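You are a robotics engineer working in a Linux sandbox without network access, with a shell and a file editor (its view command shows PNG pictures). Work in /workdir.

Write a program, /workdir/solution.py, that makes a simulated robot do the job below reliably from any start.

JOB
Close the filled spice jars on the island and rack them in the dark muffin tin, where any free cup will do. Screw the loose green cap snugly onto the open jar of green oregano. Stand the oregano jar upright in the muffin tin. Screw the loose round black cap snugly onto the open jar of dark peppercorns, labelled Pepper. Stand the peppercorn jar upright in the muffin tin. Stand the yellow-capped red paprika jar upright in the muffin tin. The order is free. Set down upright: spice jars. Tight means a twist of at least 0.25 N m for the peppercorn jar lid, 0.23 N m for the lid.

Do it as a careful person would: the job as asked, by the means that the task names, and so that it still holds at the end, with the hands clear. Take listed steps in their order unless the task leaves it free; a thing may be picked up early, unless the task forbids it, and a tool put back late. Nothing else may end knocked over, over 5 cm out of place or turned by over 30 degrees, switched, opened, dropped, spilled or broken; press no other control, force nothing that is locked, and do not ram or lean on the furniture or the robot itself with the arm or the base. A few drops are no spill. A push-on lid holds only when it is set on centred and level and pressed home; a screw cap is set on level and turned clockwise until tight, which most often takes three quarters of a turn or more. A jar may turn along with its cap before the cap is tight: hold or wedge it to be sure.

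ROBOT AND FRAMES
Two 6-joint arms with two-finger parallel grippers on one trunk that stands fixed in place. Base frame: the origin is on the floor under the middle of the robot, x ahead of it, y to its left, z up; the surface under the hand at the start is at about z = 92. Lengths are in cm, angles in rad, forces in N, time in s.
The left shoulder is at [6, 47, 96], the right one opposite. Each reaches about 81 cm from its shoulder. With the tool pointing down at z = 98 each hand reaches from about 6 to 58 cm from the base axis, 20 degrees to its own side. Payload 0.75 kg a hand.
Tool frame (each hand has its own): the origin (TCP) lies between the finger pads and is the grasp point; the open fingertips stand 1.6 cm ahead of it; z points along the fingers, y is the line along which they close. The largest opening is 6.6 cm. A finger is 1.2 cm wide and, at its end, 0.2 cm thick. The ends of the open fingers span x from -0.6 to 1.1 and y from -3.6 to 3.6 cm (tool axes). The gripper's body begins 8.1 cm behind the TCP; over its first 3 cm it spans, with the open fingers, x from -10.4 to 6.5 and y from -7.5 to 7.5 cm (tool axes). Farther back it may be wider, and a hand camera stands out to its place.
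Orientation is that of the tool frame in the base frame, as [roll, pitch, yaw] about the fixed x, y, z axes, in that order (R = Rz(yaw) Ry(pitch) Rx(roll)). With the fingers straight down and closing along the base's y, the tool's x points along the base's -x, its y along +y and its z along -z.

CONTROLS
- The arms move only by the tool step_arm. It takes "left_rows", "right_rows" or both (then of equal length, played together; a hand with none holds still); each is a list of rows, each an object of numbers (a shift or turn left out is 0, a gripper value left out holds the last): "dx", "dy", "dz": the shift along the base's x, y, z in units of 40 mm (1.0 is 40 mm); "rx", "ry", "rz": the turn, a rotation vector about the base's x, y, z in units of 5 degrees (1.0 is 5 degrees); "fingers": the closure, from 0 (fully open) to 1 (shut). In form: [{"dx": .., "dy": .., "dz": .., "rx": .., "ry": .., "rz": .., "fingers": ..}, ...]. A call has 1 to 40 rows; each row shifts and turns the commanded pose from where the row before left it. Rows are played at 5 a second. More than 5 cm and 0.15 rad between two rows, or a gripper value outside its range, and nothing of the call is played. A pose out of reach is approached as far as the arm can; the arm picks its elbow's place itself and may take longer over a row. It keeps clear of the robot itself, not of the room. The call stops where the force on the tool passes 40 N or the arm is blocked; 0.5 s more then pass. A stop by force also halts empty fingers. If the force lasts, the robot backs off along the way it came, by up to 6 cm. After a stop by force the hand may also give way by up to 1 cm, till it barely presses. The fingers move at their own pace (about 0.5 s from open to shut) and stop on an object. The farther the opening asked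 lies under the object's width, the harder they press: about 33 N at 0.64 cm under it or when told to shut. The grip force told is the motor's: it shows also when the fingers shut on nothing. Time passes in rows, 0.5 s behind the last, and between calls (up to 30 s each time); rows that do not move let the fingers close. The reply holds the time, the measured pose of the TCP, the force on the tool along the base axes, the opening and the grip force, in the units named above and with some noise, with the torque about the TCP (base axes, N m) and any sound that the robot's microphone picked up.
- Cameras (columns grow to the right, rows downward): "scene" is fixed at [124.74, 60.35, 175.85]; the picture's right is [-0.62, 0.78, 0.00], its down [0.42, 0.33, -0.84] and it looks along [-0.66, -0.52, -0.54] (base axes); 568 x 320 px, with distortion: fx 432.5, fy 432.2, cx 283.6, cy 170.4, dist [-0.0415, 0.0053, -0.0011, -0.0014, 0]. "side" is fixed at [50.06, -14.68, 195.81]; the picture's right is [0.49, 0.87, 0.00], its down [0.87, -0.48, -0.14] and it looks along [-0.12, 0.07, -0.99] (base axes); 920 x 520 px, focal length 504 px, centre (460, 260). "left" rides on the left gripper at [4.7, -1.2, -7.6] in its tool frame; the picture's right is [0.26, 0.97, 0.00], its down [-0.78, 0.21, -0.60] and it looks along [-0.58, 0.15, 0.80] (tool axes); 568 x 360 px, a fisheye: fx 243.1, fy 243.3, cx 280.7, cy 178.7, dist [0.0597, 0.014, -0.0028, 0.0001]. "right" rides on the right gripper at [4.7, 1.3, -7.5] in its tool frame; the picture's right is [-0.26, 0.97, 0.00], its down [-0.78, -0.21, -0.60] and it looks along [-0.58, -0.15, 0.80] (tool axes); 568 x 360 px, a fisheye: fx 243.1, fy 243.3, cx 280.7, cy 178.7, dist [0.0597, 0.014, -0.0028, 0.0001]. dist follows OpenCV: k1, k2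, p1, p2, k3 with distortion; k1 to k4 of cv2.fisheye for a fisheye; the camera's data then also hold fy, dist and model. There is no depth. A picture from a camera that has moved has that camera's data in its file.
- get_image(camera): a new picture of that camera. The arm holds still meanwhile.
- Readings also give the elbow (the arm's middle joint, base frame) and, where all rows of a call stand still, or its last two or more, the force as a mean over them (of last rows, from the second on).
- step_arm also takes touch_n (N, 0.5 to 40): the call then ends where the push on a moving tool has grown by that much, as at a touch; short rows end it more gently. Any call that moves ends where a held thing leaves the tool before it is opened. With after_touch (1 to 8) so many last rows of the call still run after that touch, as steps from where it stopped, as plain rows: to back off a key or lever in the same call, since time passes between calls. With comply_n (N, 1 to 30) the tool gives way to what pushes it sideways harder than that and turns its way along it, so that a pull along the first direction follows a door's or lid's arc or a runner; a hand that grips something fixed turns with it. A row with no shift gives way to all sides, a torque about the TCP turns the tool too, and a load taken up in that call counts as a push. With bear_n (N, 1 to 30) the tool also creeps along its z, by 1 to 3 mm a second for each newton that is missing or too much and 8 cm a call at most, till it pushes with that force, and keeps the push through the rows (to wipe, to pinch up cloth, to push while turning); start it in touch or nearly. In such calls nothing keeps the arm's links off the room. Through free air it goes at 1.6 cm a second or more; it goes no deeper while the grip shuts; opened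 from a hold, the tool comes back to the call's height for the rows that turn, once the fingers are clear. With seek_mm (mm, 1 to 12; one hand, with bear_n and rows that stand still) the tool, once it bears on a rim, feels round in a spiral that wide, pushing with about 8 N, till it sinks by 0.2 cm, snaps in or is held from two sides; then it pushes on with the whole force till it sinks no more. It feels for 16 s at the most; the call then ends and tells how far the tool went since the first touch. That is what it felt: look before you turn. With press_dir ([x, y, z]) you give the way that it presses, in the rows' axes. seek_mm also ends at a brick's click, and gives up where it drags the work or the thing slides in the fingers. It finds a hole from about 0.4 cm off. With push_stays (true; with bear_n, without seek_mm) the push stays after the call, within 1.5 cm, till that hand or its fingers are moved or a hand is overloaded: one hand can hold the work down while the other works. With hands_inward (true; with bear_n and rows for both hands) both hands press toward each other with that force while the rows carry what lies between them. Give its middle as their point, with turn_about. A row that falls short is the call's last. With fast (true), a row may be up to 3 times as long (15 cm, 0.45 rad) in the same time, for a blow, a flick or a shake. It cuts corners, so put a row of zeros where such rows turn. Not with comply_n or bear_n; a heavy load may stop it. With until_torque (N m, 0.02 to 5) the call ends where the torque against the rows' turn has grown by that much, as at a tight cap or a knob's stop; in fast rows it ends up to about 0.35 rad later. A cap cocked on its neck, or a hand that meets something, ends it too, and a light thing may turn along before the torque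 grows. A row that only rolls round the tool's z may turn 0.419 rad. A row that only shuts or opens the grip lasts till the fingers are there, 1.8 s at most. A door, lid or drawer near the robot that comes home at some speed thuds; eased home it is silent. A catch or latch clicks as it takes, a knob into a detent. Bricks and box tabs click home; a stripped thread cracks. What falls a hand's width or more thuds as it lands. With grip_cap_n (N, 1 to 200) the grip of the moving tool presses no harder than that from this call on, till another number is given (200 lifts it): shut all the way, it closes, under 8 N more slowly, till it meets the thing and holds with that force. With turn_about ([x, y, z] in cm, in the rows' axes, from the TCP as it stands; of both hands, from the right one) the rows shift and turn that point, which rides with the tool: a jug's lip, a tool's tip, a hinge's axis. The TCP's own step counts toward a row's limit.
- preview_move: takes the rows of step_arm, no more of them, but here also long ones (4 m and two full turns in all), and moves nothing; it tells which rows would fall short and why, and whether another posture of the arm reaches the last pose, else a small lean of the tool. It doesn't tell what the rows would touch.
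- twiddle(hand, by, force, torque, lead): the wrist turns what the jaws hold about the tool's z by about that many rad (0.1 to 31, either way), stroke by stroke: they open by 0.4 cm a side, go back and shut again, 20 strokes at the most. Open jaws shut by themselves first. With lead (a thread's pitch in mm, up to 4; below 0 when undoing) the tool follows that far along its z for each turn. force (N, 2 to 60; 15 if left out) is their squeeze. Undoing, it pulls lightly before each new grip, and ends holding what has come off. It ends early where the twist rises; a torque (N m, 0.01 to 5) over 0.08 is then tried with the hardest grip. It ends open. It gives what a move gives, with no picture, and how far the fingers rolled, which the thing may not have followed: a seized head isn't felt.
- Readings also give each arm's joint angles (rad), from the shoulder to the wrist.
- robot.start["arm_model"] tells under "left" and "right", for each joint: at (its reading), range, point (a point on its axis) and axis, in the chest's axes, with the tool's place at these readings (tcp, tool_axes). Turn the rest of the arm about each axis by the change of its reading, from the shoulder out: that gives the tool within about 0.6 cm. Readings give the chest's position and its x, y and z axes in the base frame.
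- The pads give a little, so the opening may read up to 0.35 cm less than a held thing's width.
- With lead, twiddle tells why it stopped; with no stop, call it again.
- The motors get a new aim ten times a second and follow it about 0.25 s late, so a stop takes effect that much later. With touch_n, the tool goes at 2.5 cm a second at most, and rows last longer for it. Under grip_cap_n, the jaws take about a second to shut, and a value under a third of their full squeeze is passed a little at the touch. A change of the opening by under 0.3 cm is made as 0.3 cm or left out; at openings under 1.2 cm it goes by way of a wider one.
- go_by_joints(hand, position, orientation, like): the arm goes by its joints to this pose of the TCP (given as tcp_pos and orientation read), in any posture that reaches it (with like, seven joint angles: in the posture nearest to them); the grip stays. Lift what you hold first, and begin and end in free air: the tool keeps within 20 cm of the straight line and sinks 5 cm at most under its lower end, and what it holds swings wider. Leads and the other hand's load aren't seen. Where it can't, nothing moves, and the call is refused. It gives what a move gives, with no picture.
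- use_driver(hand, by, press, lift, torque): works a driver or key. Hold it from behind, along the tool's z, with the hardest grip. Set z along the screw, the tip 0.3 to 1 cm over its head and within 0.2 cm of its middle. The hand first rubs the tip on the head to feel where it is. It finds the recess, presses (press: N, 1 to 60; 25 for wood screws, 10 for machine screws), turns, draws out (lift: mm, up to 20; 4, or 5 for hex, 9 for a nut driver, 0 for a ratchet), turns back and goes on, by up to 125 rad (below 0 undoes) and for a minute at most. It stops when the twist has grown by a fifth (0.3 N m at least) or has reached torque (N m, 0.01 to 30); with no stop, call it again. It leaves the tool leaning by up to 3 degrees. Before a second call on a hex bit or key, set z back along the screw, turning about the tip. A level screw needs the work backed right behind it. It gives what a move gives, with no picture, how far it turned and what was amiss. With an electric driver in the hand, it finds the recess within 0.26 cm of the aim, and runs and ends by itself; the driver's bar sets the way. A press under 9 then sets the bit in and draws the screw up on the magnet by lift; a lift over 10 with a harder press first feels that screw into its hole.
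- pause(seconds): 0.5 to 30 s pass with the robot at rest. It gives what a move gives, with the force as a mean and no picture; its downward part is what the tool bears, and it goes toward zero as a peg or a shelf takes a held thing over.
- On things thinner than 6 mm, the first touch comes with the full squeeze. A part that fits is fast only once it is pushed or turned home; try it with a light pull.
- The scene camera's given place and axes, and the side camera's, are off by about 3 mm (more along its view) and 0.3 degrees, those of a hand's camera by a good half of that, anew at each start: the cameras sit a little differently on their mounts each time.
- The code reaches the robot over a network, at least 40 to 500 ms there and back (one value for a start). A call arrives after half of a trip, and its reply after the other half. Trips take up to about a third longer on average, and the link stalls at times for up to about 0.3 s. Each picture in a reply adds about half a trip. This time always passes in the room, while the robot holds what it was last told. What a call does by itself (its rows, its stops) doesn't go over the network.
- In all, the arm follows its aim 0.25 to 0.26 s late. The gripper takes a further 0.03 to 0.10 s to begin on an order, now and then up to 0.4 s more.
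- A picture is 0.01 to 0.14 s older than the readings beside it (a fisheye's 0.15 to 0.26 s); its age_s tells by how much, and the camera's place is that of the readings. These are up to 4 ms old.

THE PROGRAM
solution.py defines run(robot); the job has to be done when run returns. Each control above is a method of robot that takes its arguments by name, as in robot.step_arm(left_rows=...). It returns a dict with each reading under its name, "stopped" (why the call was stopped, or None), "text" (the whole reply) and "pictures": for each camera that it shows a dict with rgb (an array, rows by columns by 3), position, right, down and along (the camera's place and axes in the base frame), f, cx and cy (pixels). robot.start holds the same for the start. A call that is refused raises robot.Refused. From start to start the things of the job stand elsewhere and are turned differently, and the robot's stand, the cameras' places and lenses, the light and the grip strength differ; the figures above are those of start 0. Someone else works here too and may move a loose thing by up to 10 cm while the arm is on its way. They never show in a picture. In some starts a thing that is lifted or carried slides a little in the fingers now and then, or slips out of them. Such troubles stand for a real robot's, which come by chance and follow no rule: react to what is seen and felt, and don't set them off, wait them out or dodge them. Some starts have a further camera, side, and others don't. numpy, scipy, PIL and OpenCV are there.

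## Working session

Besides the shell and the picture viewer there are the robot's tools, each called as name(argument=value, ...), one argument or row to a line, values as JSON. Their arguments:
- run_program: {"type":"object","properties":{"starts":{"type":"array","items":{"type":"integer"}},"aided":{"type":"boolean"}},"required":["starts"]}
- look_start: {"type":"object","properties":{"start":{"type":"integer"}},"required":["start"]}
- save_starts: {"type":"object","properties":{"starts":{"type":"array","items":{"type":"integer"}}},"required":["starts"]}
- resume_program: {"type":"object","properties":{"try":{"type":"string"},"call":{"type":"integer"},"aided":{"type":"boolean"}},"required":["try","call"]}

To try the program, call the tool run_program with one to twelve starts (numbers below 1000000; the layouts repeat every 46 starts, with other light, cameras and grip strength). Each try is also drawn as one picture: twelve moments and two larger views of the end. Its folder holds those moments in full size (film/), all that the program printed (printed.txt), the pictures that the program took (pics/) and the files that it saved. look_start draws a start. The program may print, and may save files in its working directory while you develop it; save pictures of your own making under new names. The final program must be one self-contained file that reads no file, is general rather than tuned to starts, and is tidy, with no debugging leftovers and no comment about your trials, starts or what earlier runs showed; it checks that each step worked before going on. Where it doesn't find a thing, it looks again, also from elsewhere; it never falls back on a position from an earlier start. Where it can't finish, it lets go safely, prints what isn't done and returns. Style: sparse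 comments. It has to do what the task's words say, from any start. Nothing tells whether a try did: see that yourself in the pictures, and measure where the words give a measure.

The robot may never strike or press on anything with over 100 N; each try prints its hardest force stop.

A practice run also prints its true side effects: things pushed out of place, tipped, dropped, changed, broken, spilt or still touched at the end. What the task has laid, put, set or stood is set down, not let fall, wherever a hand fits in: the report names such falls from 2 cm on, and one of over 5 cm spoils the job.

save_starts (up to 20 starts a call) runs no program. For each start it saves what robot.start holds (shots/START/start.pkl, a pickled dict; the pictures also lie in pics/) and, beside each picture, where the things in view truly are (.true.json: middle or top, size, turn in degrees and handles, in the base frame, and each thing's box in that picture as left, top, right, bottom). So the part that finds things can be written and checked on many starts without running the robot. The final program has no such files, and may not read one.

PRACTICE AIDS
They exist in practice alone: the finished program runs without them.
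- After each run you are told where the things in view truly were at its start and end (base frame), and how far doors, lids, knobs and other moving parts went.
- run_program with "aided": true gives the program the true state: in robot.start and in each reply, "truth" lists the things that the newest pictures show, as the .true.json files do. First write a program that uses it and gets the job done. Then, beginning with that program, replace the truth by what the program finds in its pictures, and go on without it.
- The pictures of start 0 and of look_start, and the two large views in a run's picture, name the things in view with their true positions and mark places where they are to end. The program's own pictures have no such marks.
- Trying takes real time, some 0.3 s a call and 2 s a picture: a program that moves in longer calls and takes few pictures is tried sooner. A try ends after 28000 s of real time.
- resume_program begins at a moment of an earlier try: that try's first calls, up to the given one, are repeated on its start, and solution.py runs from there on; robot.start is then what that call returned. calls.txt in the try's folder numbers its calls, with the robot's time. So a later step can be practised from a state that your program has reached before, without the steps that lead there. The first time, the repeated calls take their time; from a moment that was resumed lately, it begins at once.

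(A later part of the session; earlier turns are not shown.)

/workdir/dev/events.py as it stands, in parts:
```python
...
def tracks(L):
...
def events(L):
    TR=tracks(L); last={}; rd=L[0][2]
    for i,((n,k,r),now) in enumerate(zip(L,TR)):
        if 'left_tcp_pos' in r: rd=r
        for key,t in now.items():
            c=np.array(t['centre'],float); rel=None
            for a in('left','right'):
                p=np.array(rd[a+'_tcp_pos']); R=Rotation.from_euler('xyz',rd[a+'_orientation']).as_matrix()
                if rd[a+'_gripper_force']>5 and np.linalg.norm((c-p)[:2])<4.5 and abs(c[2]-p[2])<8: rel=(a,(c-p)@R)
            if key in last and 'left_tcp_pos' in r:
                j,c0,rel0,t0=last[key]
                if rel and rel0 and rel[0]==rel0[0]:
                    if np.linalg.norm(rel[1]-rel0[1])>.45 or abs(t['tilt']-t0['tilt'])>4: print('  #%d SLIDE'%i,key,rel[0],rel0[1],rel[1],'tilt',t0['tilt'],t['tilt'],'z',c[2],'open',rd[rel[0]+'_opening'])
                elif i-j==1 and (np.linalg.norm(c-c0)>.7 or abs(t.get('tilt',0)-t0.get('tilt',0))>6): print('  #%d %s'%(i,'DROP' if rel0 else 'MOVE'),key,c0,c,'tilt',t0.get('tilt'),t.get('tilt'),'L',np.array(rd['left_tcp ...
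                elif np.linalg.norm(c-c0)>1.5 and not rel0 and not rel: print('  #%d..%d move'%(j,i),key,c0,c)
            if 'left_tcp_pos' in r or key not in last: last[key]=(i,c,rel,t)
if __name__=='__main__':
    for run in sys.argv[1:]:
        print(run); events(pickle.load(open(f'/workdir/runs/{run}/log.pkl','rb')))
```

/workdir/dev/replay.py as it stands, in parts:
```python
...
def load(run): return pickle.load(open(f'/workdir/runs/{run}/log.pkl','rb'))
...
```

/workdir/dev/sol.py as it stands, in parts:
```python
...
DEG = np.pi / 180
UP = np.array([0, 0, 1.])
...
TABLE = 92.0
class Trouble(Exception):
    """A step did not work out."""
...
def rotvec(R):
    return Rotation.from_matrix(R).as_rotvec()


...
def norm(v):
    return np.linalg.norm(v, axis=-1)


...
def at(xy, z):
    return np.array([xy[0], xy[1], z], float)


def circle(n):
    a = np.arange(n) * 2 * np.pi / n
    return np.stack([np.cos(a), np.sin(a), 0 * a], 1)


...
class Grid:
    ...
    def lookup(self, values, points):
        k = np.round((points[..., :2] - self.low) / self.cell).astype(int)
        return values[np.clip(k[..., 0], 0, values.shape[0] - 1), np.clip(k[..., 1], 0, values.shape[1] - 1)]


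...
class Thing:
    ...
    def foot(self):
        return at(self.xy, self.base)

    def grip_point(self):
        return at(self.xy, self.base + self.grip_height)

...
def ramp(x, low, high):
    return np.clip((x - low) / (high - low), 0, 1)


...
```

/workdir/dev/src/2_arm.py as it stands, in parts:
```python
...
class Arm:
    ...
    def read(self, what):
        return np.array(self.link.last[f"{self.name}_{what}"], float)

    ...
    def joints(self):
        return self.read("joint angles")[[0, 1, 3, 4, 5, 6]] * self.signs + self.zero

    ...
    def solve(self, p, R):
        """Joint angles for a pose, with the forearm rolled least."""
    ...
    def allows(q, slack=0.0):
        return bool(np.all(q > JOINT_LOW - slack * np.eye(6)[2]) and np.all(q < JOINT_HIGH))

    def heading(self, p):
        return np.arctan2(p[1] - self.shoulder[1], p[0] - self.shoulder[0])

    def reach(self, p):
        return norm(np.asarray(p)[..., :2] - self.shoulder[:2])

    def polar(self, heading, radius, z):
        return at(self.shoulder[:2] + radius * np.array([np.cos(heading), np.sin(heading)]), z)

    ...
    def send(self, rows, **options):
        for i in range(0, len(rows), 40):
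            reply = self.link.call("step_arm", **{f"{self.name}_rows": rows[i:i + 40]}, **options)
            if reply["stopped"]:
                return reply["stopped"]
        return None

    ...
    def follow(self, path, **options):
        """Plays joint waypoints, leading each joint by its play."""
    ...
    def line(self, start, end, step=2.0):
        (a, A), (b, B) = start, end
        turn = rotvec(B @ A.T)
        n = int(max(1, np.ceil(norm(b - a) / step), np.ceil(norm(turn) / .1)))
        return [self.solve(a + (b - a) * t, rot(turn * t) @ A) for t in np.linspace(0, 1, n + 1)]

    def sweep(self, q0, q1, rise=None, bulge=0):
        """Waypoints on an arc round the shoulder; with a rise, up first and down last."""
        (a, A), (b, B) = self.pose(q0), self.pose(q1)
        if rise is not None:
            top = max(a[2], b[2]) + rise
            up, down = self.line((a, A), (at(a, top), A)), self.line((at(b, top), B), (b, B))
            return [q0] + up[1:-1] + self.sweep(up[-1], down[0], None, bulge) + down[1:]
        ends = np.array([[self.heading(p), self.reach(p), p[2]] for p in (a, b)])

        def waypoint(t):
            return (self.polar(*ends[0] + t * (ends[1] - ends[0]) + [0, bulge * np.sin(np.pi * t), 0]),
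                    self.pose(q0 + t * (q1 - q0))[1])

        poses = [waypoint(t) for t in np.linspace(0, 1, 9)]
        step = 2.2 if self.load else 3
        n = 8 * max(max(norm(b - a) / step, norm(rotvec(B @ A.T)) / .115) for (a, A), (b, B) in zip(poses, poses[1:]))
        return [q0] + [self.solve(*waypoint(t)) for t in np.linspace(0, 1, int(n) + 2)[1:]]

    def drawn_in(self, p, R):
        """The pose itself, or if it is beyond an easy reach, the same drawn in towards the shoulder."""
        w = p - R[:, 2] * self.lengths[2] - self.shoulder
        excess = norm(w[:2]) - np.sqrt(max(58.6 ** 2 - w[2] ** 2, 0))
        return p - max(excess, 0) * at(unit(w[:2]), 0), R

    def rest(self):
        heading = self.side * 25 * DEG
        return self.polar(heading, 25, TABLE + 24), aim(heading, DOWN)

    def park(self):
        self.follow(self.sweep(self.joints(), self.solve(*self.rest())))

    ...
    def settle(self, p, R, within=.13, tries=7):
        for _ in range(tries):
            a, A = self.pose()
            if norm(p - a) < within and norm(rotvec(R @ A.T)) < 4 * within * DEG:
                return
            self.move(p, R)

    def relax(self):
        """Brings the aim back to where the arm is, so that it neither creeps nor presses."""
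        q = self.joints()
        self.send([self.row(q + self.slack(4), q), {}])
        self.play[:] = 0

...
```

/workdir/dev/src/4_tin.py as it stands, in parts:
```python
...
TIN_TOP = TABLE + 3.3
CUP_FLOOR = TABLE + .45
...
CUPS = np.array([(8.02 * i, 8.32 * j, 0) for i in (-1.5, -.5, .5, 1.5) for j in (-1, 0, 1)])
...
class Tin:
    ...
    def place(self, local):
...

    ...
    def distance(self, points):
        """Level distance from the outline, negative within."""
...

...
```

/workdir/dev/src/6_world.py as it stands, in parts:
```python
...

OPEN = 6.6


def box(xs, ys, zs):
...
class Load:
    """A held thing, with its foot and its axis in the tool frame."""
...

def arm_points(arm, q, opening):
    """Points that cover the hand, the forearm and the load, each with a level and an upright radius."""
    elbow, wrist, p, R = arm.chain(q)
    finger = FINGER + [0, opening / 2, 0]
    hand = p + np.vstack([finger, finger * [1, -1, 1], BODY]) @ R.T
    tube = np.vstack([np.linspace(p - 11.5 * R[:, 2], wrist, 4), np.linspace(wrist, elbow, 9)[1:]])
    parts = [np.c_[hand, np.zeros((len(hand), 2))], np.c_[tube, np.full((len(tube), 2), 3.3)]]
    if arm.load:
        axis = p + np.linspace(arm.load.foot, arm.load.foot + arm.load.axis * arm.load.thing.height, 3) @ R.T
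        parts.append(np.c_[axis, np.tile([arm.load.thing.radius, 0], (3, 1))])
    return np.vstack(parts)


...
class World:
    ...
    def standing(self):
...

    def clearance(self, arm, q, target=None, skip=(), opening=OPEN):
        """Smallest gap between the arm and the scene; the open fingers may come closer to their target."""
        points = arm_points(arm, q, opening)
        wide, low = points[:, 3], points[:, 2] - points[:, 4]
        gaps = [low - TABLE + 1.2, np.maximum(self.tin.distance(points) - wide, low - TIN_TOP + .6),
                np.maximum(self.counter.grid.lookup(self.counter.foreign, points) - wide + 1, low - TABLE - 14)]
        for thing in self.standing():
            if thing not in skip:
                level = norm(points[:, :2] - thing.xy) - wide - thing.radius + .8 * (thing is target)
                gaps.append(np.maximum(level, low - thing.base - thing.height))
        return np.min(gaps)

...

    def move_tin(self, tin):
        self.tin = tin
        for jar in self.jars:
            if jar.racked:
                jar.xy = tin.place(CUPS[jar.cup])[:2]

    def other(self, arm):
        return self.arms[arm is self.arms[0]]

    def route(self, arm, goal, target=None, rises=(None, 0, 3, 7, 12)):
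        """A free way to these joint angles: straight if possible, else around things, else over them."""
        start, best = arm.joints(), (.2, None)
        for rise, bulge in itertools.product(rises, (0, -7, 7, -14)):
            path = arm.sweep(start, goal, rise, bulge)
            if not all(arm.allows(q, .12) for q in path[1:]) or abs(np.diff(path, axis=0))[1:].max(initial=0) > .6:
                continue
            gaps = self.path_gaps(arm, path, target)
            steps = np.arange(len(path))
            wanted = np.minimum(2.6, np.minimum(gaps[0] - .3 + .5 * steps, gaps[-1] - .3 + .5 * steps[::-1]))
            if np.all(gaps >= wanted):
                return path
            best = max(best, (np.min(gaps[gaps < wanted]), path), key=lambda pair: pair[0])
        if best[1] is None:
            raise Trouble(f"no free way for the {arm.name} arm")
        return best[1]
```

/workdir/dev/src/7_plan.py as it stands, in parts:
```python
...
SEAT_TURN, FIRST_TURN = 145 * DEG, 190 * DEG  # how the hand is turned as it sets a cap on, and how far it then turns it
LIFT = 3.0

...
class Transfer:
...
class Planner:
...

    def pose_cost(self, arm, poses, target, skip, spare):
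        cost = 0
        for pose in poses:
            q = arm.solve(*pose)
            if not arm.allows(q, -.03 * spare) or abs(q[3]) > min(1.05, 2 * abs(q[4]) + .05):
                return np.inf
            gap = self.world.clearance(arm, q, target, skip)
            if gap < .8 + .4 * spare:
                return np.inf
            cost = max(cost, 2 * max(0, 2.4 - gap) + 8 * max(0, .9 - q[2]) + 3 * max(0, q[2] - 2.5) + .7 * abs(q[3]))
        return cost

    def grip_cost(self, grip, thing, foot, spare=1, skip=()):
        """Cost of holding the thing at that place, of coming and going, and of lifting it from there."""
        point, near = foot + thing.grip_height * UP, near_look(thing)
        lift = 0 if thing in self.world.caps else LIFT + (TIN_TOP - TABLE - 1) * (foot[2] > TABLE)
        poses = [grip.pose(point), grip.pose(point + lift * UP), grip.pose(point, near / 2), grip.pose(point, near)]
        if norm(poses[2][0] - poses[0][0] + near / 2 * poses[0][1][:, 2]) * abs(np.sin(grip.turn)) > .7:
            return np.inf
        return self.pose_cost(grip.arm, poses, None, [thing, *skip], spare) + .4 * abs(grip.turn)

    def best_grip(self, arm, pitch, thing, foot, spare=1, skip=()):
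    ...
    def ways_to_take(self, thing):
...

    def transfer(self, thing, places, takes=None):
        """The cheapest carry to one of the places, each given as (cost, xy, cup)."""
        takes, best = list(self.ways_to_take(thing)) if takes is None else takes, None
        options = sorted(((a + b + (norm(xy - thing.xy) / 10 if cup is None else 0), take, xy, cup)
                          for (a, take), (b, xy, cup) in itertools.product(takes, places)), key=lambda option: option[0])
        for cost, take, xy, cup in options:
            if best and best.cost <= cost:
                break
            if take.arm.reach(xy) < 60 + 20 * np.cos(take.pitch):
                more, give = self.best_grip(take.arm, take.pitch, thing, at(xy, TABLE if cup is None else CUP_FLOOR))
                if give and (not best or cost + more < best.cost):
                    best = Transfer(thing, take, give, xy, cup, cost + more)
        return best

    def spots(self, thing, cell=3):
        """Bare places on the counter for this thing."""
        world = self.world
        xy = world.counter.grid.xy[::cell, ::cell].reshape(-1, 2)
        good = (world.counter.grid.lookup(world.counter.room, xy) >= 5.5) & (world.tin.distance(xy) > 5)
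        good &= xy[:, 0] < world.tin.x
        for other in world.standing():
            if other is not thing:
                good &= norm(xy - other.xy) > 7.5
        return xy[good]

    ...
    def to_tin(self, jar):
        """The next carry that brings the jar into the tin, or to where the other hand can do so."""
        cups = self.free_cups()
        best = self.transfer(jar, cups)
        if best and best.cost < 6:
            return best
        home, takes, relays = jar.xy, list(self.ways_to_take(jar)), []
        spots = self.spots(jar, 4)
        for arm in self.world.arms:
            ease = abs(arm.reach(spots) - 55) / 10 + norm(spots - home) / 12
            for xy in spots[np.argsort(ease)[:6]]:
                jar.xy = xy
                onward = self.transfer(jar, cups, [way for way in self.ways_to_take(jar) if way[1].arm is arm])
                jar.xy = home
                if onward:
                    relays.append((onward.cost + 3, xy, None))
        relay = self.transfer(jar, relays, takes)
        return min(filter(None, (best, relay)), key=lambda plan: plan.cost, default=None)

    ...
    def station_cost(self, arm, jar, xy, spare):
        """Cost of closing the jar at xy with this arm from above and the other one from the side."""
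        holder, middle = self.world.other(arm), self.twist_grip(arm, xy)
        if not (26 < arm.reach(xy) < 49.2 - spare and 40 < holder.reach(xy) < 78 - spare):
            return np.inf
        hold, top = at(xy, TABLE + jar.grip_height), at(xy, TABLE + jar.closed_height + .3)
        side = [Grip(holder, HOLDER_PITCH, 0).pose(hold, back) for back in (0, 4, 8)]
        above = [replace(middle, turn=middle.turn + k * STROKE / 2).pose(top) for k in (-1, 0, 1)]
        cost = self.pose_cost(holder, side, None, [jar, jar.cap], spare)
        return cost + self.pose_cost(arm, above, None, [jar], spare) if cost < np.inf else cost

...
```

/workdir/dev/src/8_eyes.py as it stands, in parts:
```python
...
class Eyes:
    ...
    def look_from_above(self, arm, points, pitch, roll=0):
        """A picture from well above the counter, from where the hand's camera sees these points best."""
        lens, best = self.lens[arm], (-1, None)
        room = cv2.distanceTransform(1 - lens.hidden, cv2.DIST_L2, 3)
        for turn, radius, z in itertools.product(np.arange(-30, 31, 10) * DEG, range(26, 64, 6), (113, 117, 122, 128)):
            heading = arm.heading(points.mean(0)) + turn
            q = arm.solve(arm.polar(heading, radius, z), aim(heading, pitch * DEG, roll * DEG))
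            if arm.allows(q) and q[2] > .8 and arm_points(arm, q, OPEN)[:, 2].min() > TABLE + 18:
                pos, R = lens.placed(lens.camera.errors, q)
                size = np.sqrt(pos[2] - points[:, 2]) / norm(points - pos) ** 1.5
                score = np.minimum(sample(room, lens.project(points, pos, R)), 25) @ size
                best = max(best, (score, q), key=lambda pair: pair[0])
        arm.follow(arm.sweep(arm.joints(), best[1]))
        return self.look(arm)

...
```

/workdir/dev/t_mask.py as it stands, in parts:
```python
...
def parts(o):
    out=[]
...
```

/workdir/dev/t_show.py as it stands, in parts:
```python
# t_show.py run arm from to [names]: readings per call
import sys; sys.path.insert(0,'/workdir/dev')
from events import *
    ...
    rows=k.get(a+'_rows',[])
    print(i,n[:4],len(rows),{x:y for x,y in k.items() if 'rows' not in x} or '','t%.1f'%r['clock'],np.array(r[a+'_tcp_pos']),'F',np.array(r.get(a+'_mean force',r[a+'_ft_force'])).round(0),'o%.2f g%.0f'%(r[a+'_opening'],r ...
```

```bash
cd /workdir; cat > dev/t_seat.py <<'EOF'
# t_seat.py run from to : cap relative to jar per call
import sys; sys.path.insert(0,'/workdir/dev')
from events import *
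def seat(run,i0,i1,off=0):
  L=pickle.load(open(f'/workdir/runs/{run}/log.pkl','rb')); TR=tracks(L); prev=None; cur={}
  for i in range(len(L)):
    cur.update(TR[i]); n,k,r=L[i]
    if not i0<=i+off<=i1: continue
    if 'left_tcp_pos' not in r: print('[%d pic]'%(i+off),end=' '); continue
    for a in('left','right'):
        if r[a+'_gripper_force']>5 and r[a+'_opening']<4:
            p=np.array(r[a+'_tcp_pos']); lid=min((t for t in cur.values() if 'lid' in t['name']),key=lambda t:np.linalg.norm(t['centre']-p)); jar=min((t for t in cur.values() if t['name'].endswith('jar')),key=lambda t:np.linalg.norm((t['centre']-p)[:2]))
            d=np.subtract(lid['centre'],jar['centre']); s='%.1f,%.1f,%.1f t%d/%d'%(*d,lid['tilt'],jar['tilt'])
            if s!=prev and np.linalg.norm(d[:2])<3: print('#%d %s F%d'%(i+off,s,r[a+'_ft_force'][2]),end=' | ')
            prev=s
  print()
if __name__=='__main__': seat(sys.argv[1],int(sys.argv[2]),int(sys.argv[3]),*map(int,sys.argv[4:]))
EOF
python dev/t_seat.py 019_start3 280 348; echo;  python dev/t_seat.py 019_start9 112 152; echo; python dev/t_seat.py 019_start2 95 133; echo; python dev/t_seat.py 019_start3 115 144
```

```text
#280 -2.4,1.1,11.5 t3/0 F-13 | #281 -2.4,1.2,11.5 t3/0 F-11 | [282 pic] #283 0.0,-0.1,8.4 t0/0 F10 | #284 0.1,-0.1,8.3 t0/0 F6 | #285 0.2,-0.1,8.3 t0/0 F6 | #286 0.1,-0.1,8.4 t0/0 F-12 | #287 0.3,0.0,7.8 t0/0 F10 | #288 0.1,-0.1,8.2 t0/0 F3 | #289 0.0,-0.1,8.3 t0/0 F-4 | #290 0.0,-0.1,8.4 t0/0 F-10 | #291 0.1,0.0,8.2 t0/0 F-2 | #292 0.2,0.0,8.0 t0/0 F9 | #293 0.1,0.0,7.2 t0/0 F10 | #294 0.0,-0.1,7.2 t1/1 F14 | #296 0.1,0.0,8.9 t0/0 F-12 | [299 pic] #300 0.1,-0.2,7.8 t0/0 F6 | #301 -0.1,0.0,8.0 t0/0 F-11 | #302 0.0,0.1,8.4 t0/0 F-8 | #303 0.0,0.1,8.3 t0/0 F10 | #304 0.0,0.0,8.2 t0/0 F10 | #305 0.0,-0.1,7.9 t0/0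 F10 | #306 0.0,-0.2,7.3 t0/0 F9 | #307 0.0,-0.1,7.2 t1/2 F22 | #308 0.0,0.0,7.4 t1/0 F6 | #309 -0.1,-0.1,9.6 t0/0 F-12 | #310 -2.6,0.6,11.2 t1/0 F-9 | #311 -2.7,0.6,11.3 t1/0 F-6 | [312 pic] #313 -0.2,0.0,8.3 t0/0 F7 | #314 0.0,-0.2,8.3 t0/0 F-11 | #315 0.1,-0.2,8.1 t0/0 F-10 | #316 0.1,-0.1,8.0 t0/0 F9 | #317 0.0,0.0,8.1 t0/0 F9 | #318 -0.1,-0.1,8.2 t0/0 F10 | #319 0.0,-0.3,8.3 t0/0 F-9 | #320 0.0,-0.1,8.2 t0/0 F-9 | #321 -0.1,0.1,7.9 t1/0 F9 | #322 0.0,-0.1,7.2 t0/0 F10 | #323 0.0,-0.2,7.3 t1/0 F14 | #324 0.0,-0.2,7.2 t1/0 F-4 | #325 0.1,-0.1,8.8 t1/0 F-12 | #326 -2.7,0.7,11.4 t1/0 F-1 | #327 -2.8,0.7,11.8 t0/0 F3 | [328 pic] #329 -0.3,-0.1,8.0 t0/0 F7 | #330 0.0,-0.1,8.3 t0/0 F-11 | #331 0.1,-0.1,8.2 t0/0 F-9 | #332 0.1,0.0,8.3 t0/0 F-11 | #333 -0.1,0.1,8.2 t0/0 F2 | #334 -0.1,0.0,8.2 t0/0 F5 | #335 0.0,0.0,8.1 t0/0 F4 | #337 0.0,0.0,8.4 t0/0 F6 | #338 0.0,0.0,8.3 t0/0 F0 | #339 0.0,0.0,7.7 t0/0 F7 | #340 0.1,0.0,6.8 t0/0 F9 | #341 0.0,-0.1,6.0 t0/0 F7 | #342 0.0,-0.1,5.7 t0/0 F11 | #343 0.0,0.0,5.7 t0/0 F19 | #344 0.1,0.0,5.7 t0/0 F-11 | #345 -0.5,0.4,5.5 t7/7 F9 | #346 -0.5,0.4,5.6 t6/6 F-10 | 

#112 -1.4,2.4,11.4 t4/0 F-15 | #113 -1.4,2.3,11.4 t4/0 F-14 | [114 pic] #115 -0.2,0.2,7.0 t0/0 F8 | #116 0.0,0.2,6.7 t0/0 F-10 | #117 0.0,0.1,6.8 t0/0 F-10 | #118 -0.1,0.1,6.9 t0/0 F-10 | #119 0.0,0.0,7.0 t0/0 F9 | #120 0.1,0.2,6.9 t0/0 F6 | #121 0.1,0.4,6.6 t0/0 F6 | #122 -0.1,0.5,6.7 t1/0 F-9 | #123 -0.1,0.1,7.1 t0/0 F-3 | #124 0.0,0.0,7.2 t1/0 F6 | #125 0.1,0.3,6.4 t0/0 F7 | #126 0.1,0.3,5.9 t0/0 F9 | #127 0.0,0.2,5.9 t1/1 F12 | #128 0.1,0.2,5.9 t1/0 F12 | #129 0.0,0.3,8.2 t0/0 F-12 | [132 pic] #133 -0.2,0.4,6.9 t0/0 F-8 | #134 0.1,-0.1,6.9 t1/0 F-6 | #136 0.0,0.1,6.9 t0/0 F-12 | #137 -0.1,0.0,6.7 t0/0 F-5 | #138 0.0,-0.2,6.6 t0/0 F8 | #139 0.0,-0.1,6.9 t0/0 F4 | #140 -0.2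,0.1,7.2 t0/0 F-10 | #141 0.1,-0.1,6.9 t1/0 F9 | #142 -0.1,0.0,6.9 t0/0 F-8 | #143 0.0,0.0,6.5 t0/0 F8 | #144 0.1,0.0,5.9 t0/0 F8 | #145 0.1,0.1,5.4 t0/0 F8 | #146 0.0,0.0,4.8 t0/0 F9 | #147 0.0,0.0,4.7 t0/0 F15 | #148 -0.1,0.0,4.8 t0/0 F-9 | #149 0.0,0.1,4.7 t1/1 F16 | #150 0.0,0.1,4.6 t1/1 F-8 | 

#95 -1.7,2.4,10.9 t1/0 F7 | [97 pic] #98 0.0,0.3,6.7 t1/0 F5 | #99 0.0,0.2,6.6 t0/0 F-5 | #100 0.1,0.1,6.9 t0/0 F-6 | #101 0.3,0.2,6.9 t0/0 F7 | #102 0.2,0.2,6.7 t0/0 F6 | #103 0.2,0.1,6.7 t0/0 F2 | #104 0.1,0.1,6.9 t0/0 F-3 | #105 0.2,0.2,6.8 t0/0 F4 | #106 0.1,0.3,6.4 t0/0 F4 | #107 0.1,0.3,5.9 t0/0 F5 | #108 0.1,0.2,5.9 t1/0 F20 | #109 0.1,0.2,6.1 t1/0 F-7 | #110 0.1,0.1,7.7 t0/0 F-7 | [113 pic] #114 0.0,0.3,6.5 t1/0 F-4 | #115 0.1,-0.1,6.8 t0/0 F-7 | #116 0.1,0.0,7.0 t0/0 F3 | #117 -0.1,0.2,6.7 t0/0 F5 | #118 0.0,0.1,6.7 t0/0 F-6 | #119 0.1,0.1,6.7 t0/0 F-8 | #120 0.1,0.0,6.8 t0/0 F4 | #121 -0.1,0.0,6.8 t0/0 F3 | #122 0.0,0.1,6.8 t0/0 F-7 | #123 0.0,0.1,6.6 t0/0 F5 | #124 -0.1,0.2,6.0 t0/0 F4 | #125 -0.1,0.1,5.7 t5/2 F16 | #126 0.0,0.1,4.9 t7/0 F15 | #127 0.0,0.1,4.7 t0/0 F19 | #128 0.0,0.0,4.7 t0/0 F29 | #129 0.0,0.0,4.8 t0/0 F-6 | #130 0.9,0.7,4.6 t14/14 F10 | #131 0.8,0.7,4.5 t13/13 F-4 | 

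#120 -0.7,1.6,10.8 t0/0 F7 | #121 -0.7,1.7,10.8 t0/0 F6 | [122 pic] #123 -0.1,0.3,7.1 t0/0 F5 | #124 0.0,0.0,6.8 t0/0 F-4 | #125 0.1,0.0,7.0 t0/0 F-6 | #126 -0.1,0.2,7.2 t0/0 F5 | #127 -0.1,0.1,7.0 t0/0 F0 | #128 0.0,0.1,6.9 t0/0 F-6 | #129 0.1,0.1,6.9 t0/0 F4 | #130 -0.2,0.3,7.1 t0/0 F-2 | #131 0.1,0.1,6.8 t0/0 F-2 | #132 0.0,0.1,6.9 t0/0 F-6 | #133 0.1,0.1,6.7 t0/0 F4 | #134 0.0,0.2,6.2 t0/0 F-1 | #135 0.0,0.1,5.8 t1/1 F17 | #136 0.0,0.2,5.1 t13/0 F9 | #137 0.0,0.2,4.8 t2/2 F21 | #138 0.0,0.1,4.8 t1/1 F27 | #140 0.0,-0.3,4.6 t3/3 F10 | 
```

```bash
cd /workdir; cat >> dev/t_show.py <<'EOF'
EOF
python - <<'EOF'
import pickle, numpy as np
np.set_printoptions(precision=2,suppress=True,linewidth=170)
L=pickle.load(open('runs/019_start1/log.pkl','rb'))
for i in range(62,76):
    n,k,r=L[i]
    if 'left_tcp_pos' in r: print(i,n[:4],len(k.get('right_rows',[])),np.array(r['right_tcp_pos']),np.array(r['right_joint angles'])[[1,3,5]],np.array(r['right_ft_force']).round(0),[(t['centre'],t['tilt']) for t in r['truth'] if t['name']=='spice jar' and t['centre'][2]>97.2])
# force reading vs elbow angle in free air over all runs
import glob
D=[]
for f in glob.glob('runs/019_*/log.pkl'):
    for n,k,r in pickle.load(open(f,'rb')):
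        if n=='step_arm':
            for a in('left','right'):
                if a+'_rows' in k: D.append((r[a+'_joint angles'][3],np.linalg.norm(r[a+'_ft_force']),np.hypot(*r[a+'_ft_force'][:2])))
D=np.array(D)
for lo in np.arange(.4,1.3,.08):
    s=(D[:,0]>=lo)&(D[:,0]<lo+.08)
    if s.any(): print('%.2f'%lo,s.sum(),np.percentile(D[s,2],[50,90,100]).round(0))
EOF
```

```text
62 step 1 [ 47.67 -12.5   98.36] [0.19 1.88 0.12] [14. 12. -1.] []
63 step 2 [ 47.65 -12.56  98.45] [0.19 1.88 0.12] [5. 6. 1.] []
64 step 3 [ 47.73 -12.55 101.15] [0.15 1.83 0.21] [ -3.   0. -12.] [([47.5, -13.1, 99.7], 1)]
65 step 13 [ 56.25   5.23 102.92] [0.85 0.61 0.73] [-24. -27. -10.] [([56.0, 4.6, 101.6], 0)]
66 paus 0 [ 56.28   5.27 102.92] [0.85 0.61 0.73] [-25. -26. -10.] [([56.1, 4.7, 101.6], 0)]
68 step 1 [ 56.13   5.19 102.61] [0.85 0.61 0.75] [20. 22.  0.] [([55.9, 4.6, 101.2], 1)]
69 step 1 [ 56.2    4.92 103.09] [0.84 0.62 0.74] [-6. -7. -2.] [([56.0, 4.3, 101.7], 1)]
70 step 1 [ 56.14   5.06 103.16] [0.84 0.62 0.74] [12. 13.  1.] [([55.9, 4.5, 101.8], 1)]
71 step 1 [ 56.14   5.08 103.24] [0.84 0.62 0.74] [ 0. -1. -8.] [([55.9, 4.5, 101.9], 1)]
72 step 1 [ 56.21   5.06 103.65] [0.84 0.61 0.74] [ -6.  -6. -11.] [([56.0, 4.5, 102.3], 0)]
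73 step 7 [ 56.14   4.99 102.75] [0.83 0.66 0.71] [-19. -21. -10.] [([56.0, 4.4, 101.4], 0)]
74 step 2 [ 56.09   5.   102.8 ] [0.83 0.66 0.71] [-22. -23. -10.] [([55.9, 4.4, 101.4], 0)]
75 step 3 [ 55.61   4.47 103.69] [0.79 0.68 0.73] [26. 27.  3.] [([55.4, 3.8, 102.4], 1)]
0.56 6 [14. 33. 37.]
0.64 37 [18. 32. 38.]
0.72 27 [16. 26. 33.]
0.80 50 [21. 27. 33.]
0.88 73 [19. 26. 32.]
0.96 85 [20. 26. 30.]
1.04 116 [17. 25. 30.]
1.12 37 [14. 24. 26.]
1.20 20 [15. 21. 22.]
1.28 18 [14. 20. 21.]
```

```bash
cd /workdir; cp -r dev/src dev/src_v1; python - <<'EOF'
import re
def sub(f,a,b):
    s=open(f).read(); assert s.count(a)==1,(f,a,s.count(a)); open(f,'w').write(s.replace(a,b))
def between(f,a,b,new):
    s=open(f).read(); i=s.index(a); j=s.index(b,i) if b else len(s); open(f,'w').write(s[:i]+new+s[j:])
A='dev/src/2_arm.py'
between(A,'    def sweep(self','    def drawn_in','''    def arc(self, q0, q1, bulge=(0, 0), step=3.0):
        """Poses on an arc round the shoulder, whose middle is pushed aside by the bulge."""
        ends = np.array([[self.heading(p), self.reach(p), p[2]] for p, _ in (self.pose(q0), self.pose(q1))])

        def waypoint(t):
            return (self.polar(*ends[0] + t * (ends[1] - ends[0])) + at(bulge, 0) * np.sin(np.pi * t),
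                    self.pose(q0 + t * (q1 - q0))[1])

        poses = [waypoint(t) for t in np.linspace(0, 1, 5)]
        n = 4 * max(max(norm(b - a) / step, norm(rotvec(B @ A.T)) / .11) for (a, A), (b, B) in zip(poses, poses[1:]))
        return [waypoint(t) for t in np.linspace(0, 1, int(n) + 2)]

    def through(self, poses, step=3.0):
        return [self.solve(*poses[0])] + [q for pair in zip(poses, poses[1:]) for q in self.line(*pair, 1.2 * step)[1:]]

    def swing_to(self, q):
        self.follow(self.through(self.arc(self.joints(), q)))

''')
sub(A,"np.ceil(norm(turn) / .1)))","np.ceil(norm(turn) / .125)))")
sub(A,"        self.follow(self.sweep(self.joints(), self.solve(*self.rest())))","        self.swing_to(self.solve(*self.rest()))")
sub(A,"if norm(p - a) < within and","if norm((p - a) * [1, 1, .5]) < within and")
sub(A,"    def relax(self):",'''    def roll(self, angle, step, **options):
        """Turns the tool about its own axis."""
        turn = self.pose(self.joints() - self.zero)[1][:, 2] * step / (5 * DEG)
        return self.send([dict(zip(("rx", "ry", "rz"), map(float, turn)))] * round(angle / step), **options)

    def relax(self):''')
W='dev/src/6_world.py'
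sub(W,"def arm_points(arm, q, opening):","def arm_points(arm, q, opening=OPEN, load=None):")
sub(W,'''    if arm.load:
        axis = p + np.linspace(arm.load.foot, arm.load.foot + arm.load.axis * arm.load.thing.height, 3) @ R.T
        parts.append(np.c_[axis, np.tile([arm.load.thing.radius, 0], (3, 1))])''','''    if load:
        axis = p + np.linspace(load.foot, load.foot + load.axis * load.thing.height, 3) @ R.T
        parts.append(np.c_[axis, np.tile([load.thing.radius, 0], (3, 1))])''')
sub(W,"OPEN = 6.6\n","OPEN = 6.6\nBULGES = np.vstack([[0, 0]] + [radius * circle(8)[:, :2] for radius in (7, 3.5, 12)])\n")
between(W,'    def clearance(self',None,'''    def move_tin(self, tin):
        self.tin = tin
        for jar in self.jars:
            if jar.racked:
                jar.xy = tin.place(CUPS[jar.cup])[:2]

    def other(self, arm):
        return self.arms[arm is self.arms[0]]

    def posts(self, skip=(), target=None):
        """The standing things as rows of x, y, radius and top; the open fingers may come closer to their target."""
        things = [thing for thing in self.standing() if thing not in skip]
        return np.array([[*t.xy, t.radius - .8 * (t is target), t.base + t.height] for t in things]).reshape(-1, 4)

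    def gaps(self, points, posts):
        """The level and the upright gap from each point to the counter, the tin, foreign things and each post."""
        level = np.column_stack([np.full(len(points), -9.), self.tin.distance(points),
                                 self.counter.grid.lookup(self.counter.foreign, points) + 1,
                                 distance.cdist(points[:, :2], posts[:, :2]) - posts[:, 2]])
        tops = np.r_[TABLE - 1.2, TIN_TOP - .6, TABLE + 14, posts[:, 3]]
        return level - points[:, 3:4], points[:, 2:3] - points[:, 4:] - tops

    def clearance(self, points, posts):
        return np.maximum(*self.gaps(points, posts)).min()

    def ways(self, arm, start, goal, posts, load=None, bulges=BULGES):
        """Ways between two sets of joint angles, with their costs. A jar is kept low; all else rises out of the way."""
        opening, low = 2 * load.thing.radius if load else OPEN, load is not None and isinstance(load.thing, Jar)
        ends = [self.clearance(arm_points(arm, q, opening, load), posts) - .3 for q in (start, goal)]
        for bulge in bulges:
            poses = arm.arc(start, goal, bulge, 1.6 if low else 3)
            poses[1:-1] = [arm.drawn_in(*pose) for pose in poses[1:-1]]
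            p = np.array([point for point, _ in poses])
            run = np.r_[0, np.cumsum(norm(np.diff(p[:, :2], axis=0)))]
            margins = np.minimum(1.8, np.minimum(ends[0] + .2 * run, ends[1] + .2 * (run[-1] - run)))
            z = p[:, 2].copy()
            for k in range(1, len(p) - 1):
                level, upright = self.gaps(arm_points(arm, arm.solve(*poses[k]), opening, load), posts)
                least = p[k, 2] + margins[k] + .8 - upright[level < margins[k]].min()
                z[k] = max(least, min(p[0, 2], p[-1, 2]) if low else TABLE + 16 if run[-1] > 25 else p[k, 2])
            z = np.max(z - 1.3 * abs(run - run[:, None]), axis=1)
            lifted = [arm.drawn_in(at(point, height), R) for (point, R), height in zip(poses, z)]
            poses = poses[:1] + lifted[int(z[0] < p[0, 2] + .5):len(z) - int(z[-1] < p[-1, 2] + .5)] + poses[-1:]
            path = arm.through(poses, 1.6 if low else 3)
            if all(arm.allows(q, .12) for q in path[1:]) and abs(np.diff(path, axis=0))[1:].max(initial=0) < .6:
                over_tin = ramp(-self.tin.distance(p), -2, 0)
                off_counter = ramp(-self.counter.grid.lookup(self.counter.inside, p), -4, 0)
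                risk = np.mean(.5 * (z - z.min()) + 2 * over_tin + 12 * off_counter) if low else 0
                rise = z.max() - max(p[0, 2], p[-1, 2])
                yield run[-1] * (1 + risk) + (8 if low else 1) * rise, rise, path

    def route(self, arm, goal, target=None):
        """The best free way to these joint angles."""
        other = self.other(arm)
        theirs = arm_points(other, other.joints(), other.opening(), other.load)
        posts = np.vstack([self.posts(target=target), np.c_[theirs[:, [0, 1, 3]], theirs[:, 2] + theirs[:, 4]]])
        best = None
        for way in self.ways(arm, arm.joints(), goal, posts, arm.load):
            best = min(best or way, way, key=lambda way: way[0])
            if not arm.load and best[1] < 1:
                break
        if best is None:
            raise Trouble(f"no free way for the {arm.name} arm")
        return best[2]


''')
P='dev/src/7_plan.py'
between(P,'    def pose_cost(','    def grip_cost','''    def pose_cost(self, arm, poses, skip, spare):
        cost, posts = 0, self.world.posts(skip)
        for pose in poses:
            q = arm.solve(*pose)
            if not arm.allows(q, -.08 * spare) or abs(q[3]) > min(1.05, 2 * abs(q[4]) + .05):
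                return np.inf
            gap = self.world.clearance(arm_points(arm, q), posts)
            if gap < .8 + .4 * spare:
                return np.inf
            stretch = 8 * max(0, .9 - q[2]) + 20 * max(0, .72 - q[2]) + 3 * max(0, q[2] - 2.5)
            cost = max(cost, 2 * max(0, 2.4 - gap) + stretch + .7 * abs(q[3]))
        return cost

''')
s=open(P).read().replace("poses, None, [","poses, [").replace("side, None, [","side, [").replace("above, None, [","above, ["); open(P,'w').write(s)
between(P,'    def transfer(self','    def spots','''    def way_cost(self, thing, take, give, xy, cup):
        """Cost of having to lift a jar over other things on its way."""
        arm, (p, R) = take.arm, take.pose(thing.grip_point())
        hover = at(xy, thing.grip_height + (TABLE if cup is None else TIN_TOP) + HOVER)
        start, goal = arm.solve(p + HOVER * UP, R), arm.solve(*give.pose(hover))
        least, load = 14, Load(thing, (thing.foot() - p) @ R, UP @ R, arm, take.pitch)
        for _, rise, _ in self.world.ways(arm, start, goal, self.world.posts([thing]), load, BULGES[:9]):
            least = min(least, rise)
            if least < 1:
                return 0
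        return .6 * least

    def transfer(self, thing, places, takes=None, routed=True):
        """The cheapest carry to one of the places, each given as (cost, xy, cup)."""
        takes, best, routes = list(self.ways_to_take(thing)) if takes is None else takes, None, 0
        options = sorted(((a + b + (norm(xy - thing.xy) / 10 if cup is None else 0), take, xy, cup)
                          for (a, take), (b, xy, cup) in itertools.product(takes, places)), key=lambda option: option[0])
        for cost, take, xy, cup in options:
            if best and best.cost <= cost or routes > 16:
                break
            if take.arm.reach(xy) < 60 + 20 * np.cos(take.pitch):
                more, give = self.best_grip(take.arm, take.pitch, thing, at(xy, TABLE if cup is None else CUP_FLOOR))
                if give and (not best or cost + more < best.cost) and routed and isinstance(thing, Jar):
                    more, routes = more + self.way_cost(thing, take, give, xy, cup), routes + 1
                if give and (not best or cost + more < best.cost):
                    best = Transfer(thing, take, give, xy, cup, cost + more)
        return best

''')
sub(P,"if way[1].arm is arm])","if way[1].arm is arm], False)")
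sub(P,"LIFT = 3.0","HOVER = 2.0  # of a carried thing over what is under it")
sub(P,"lift = 0 if thing in self.world.caps else LIFT + (TIN_TOP - TABLE - 1) * (foot[2] > TABLE)","lift = 0 if thing in self.world.caps else HOVER + (TIN_TOP - CUP_FLOOR) * (foot[2] > TABLE)")
E='dev/src/8_eyes.py'
sub(E,"arm.follow(arm.sweep(arm.joints(), best[1]))","arm.swing_to(best[1])")
sub(E,"arm_points(arm, q, OPEN)","arm_points(arm, q)")
EOF
cat dev/t_dry.py; sed -n 1,60p dev/src/4_tin.py
```

```text
from replay import *
from summ2 import things
class FakeCounter:
    def __init__(s,edge,ymax):
        s.grid=Grid((12,-90),(100,90),1); x,y=s.grid.xy[...,0],s.grid.xy[...,1]; s.room=s.inside=np.minimum(x-edge,ymax-y); s.foreign=x*0+99
rng=np.random.default_rng(1); jit=float(sys.argv[1]); S=[int(a) for a in sys.argv[2:]] or range(46)
for s in S:
    d=pickle.load(open(f'shots/{s}/start.pkl','rb')); o=things(s)
    if 'grn' not in o:
        if s+46>=54: continue
        o=things(s+46)
    class R_: start=d
    link=Link(R_); arms=[Arm(link,n) for n in ('left','right')]; W=World(arms); t=o['tin']; W.tin=Tin(*t['centre'][:2],t['yaw']*DEG)
    for th,k in zip(W.jars+W.caps,('pap','ore','pep','grn','blk')): th.xy=np.array(o[k]['centre'][:2],float)
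    edge=27 if o['grn']['centre'][0]<38 else 32; edge=min(edge,o['grn']['centre'][0]-5); W.counter=FakeCounter(edge,W.tin.y+38)
    if jit:
        th=rng.choice(W.standing())
        for _ in range(50):
            xy=th.xy+rng.uniform(4,jit)*circle(36)[rng.integers(36),:2]
            if xy[0]>edge+3 and W.tin.distance(xy)>3.5 and all(norm(xy-u.xy)>5.5 for u in W.standing() if u is not th): th.xy=xy; break
    P=Planner(W); out=[]; t0=time.time()
    for n in range(16):
        if all(j.racked for j in W.jars): break
        try: st=P.next_step()
        except Trouble: out.append('STUCK'); break
        if st[0]=='carry':
            p=st[1]; p.thing.xy=p.xy+rng.normal(0,.15,2); out.append('%s%s%d%s'%(p.thing.name[:3],p.take.arm.name[0].upper(),round(p.take.pitch/DEG),'>%d,%d'%tuple(p.xy) if p.cup is None else '#%.0f'%p.cost))
            if p.cup is not None: p.thing.cup=p.cup; p.thing.base=CUP_FLOOR
        elif st[0]=='cap': st[2].wear_cap(st[2].closed_height); out.append('C'+st[1].name[0])
        else: st[2].tight=True; out.append('T'+st[1].name[0])
    else: out.append('LOOP')
    if not jit or len(out)>9 or out[-1] in('STUCK','LOOP'): print(s,*out,'%.0fs'%(time.time()-t0))
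# ---------------------------------------------------------------- the tin

TIN_HALF = np.array([17.5, 13.25])
TIN_TOP = TABLE + 3.3
CUP_FLOOR = TABLE + .45
CUP_RADIUS = 3.5
CUPS = np.array([(8.02 * i, 8.32 * j, 0) for i in (-1.5, -.5, .5, 1.5) for j in (-1, 0, 1)])


@dataclass
class Tin:
    x: float
    y: float
    yaw: float

    @property
    def xy(self):
        return np.array([self.x, self.y])

    def place(self, local):
        return local @ rz(self.yaw).T + [self.x, self.y, TIN_TOP]

    def edges(self):
        """Points on the cups' rims and the outline, their tangents, and normals towards the lighter side."""
        points, normals = [(CUPS[:, None] + CUP_RADIUS * circle(24)).reshape(-1, 3)], [np.tile(circle(24), (12, 1))]
        for out in circle(4):
            side = np.cross(UP, out)
            half = abs(side[:2]) @ TIN_HALF - 3.3
            points.append(out * (abs(out[:2]) @ TIN_HALF) + np.linspace(-half, half, 22)[:, None] * side)
            normals.append(np.tile(out, (22, 1)))
        normals = np.vstack(normals) @ rz(self.yaw).T
        return self.place(np.vstack(points)), np.cross(UP, normals), normals

    def distance(self, points):
        """Level distance from the outline, negative within."""
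        d = abs((points[..., :2] - self.xy) @ rz(self.yaw)[:2, :2]) - TIN_HALF
        return norm(np.maximum(d, 0)) + np.minimum(d.max(-1), 0)

    def corners(self):
        return self.place(np.array(list(itertools.product(*[(-h, h) for h in TIN_HALF], (-3.3, 0)))))


def search_tin(views, low=(20, -85), high=(115, 85), blur=1.2):
    """Best match of the tin's edges in the views, with its score from 0 to 1."""
    grid = Grid(low, high, .5)
    total, count = 0, 0
    for view in views:
        uv = view.project(grid.plane(TIN_TOP))
        seen = cv2.erode(view.sees(uv).astype(np.uint8), np.ones((3, 3)))[..., None]
        total = total + slopes(sample(view.grey, uv), blur, .02)[..., ::-1] * seen
        count = count + seen
    field = (total / np.maximum(count, 1)).astype(np.float32)
    best = None, -1
    for yaw in np.arange(0, 180, 2) * DEG:
        points, _, normals = Tin(0, 0, yaw).edges()
        kernel = np.zeros((91, 91, 2), np.float32)
        np.add.at(kernel, tuple(np.round(points[:, :2] / grid.cell + 45).astype(int).T), normals[:, :2] / len(points))
        xy, score = grid.best(sum(cv2.filter2D(field[..., k], -1, kernel[..., k], borderType=cv2.BORDER_CONSTANT)
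                                  for k in (0, 1)))
        if score > best[1]:
```

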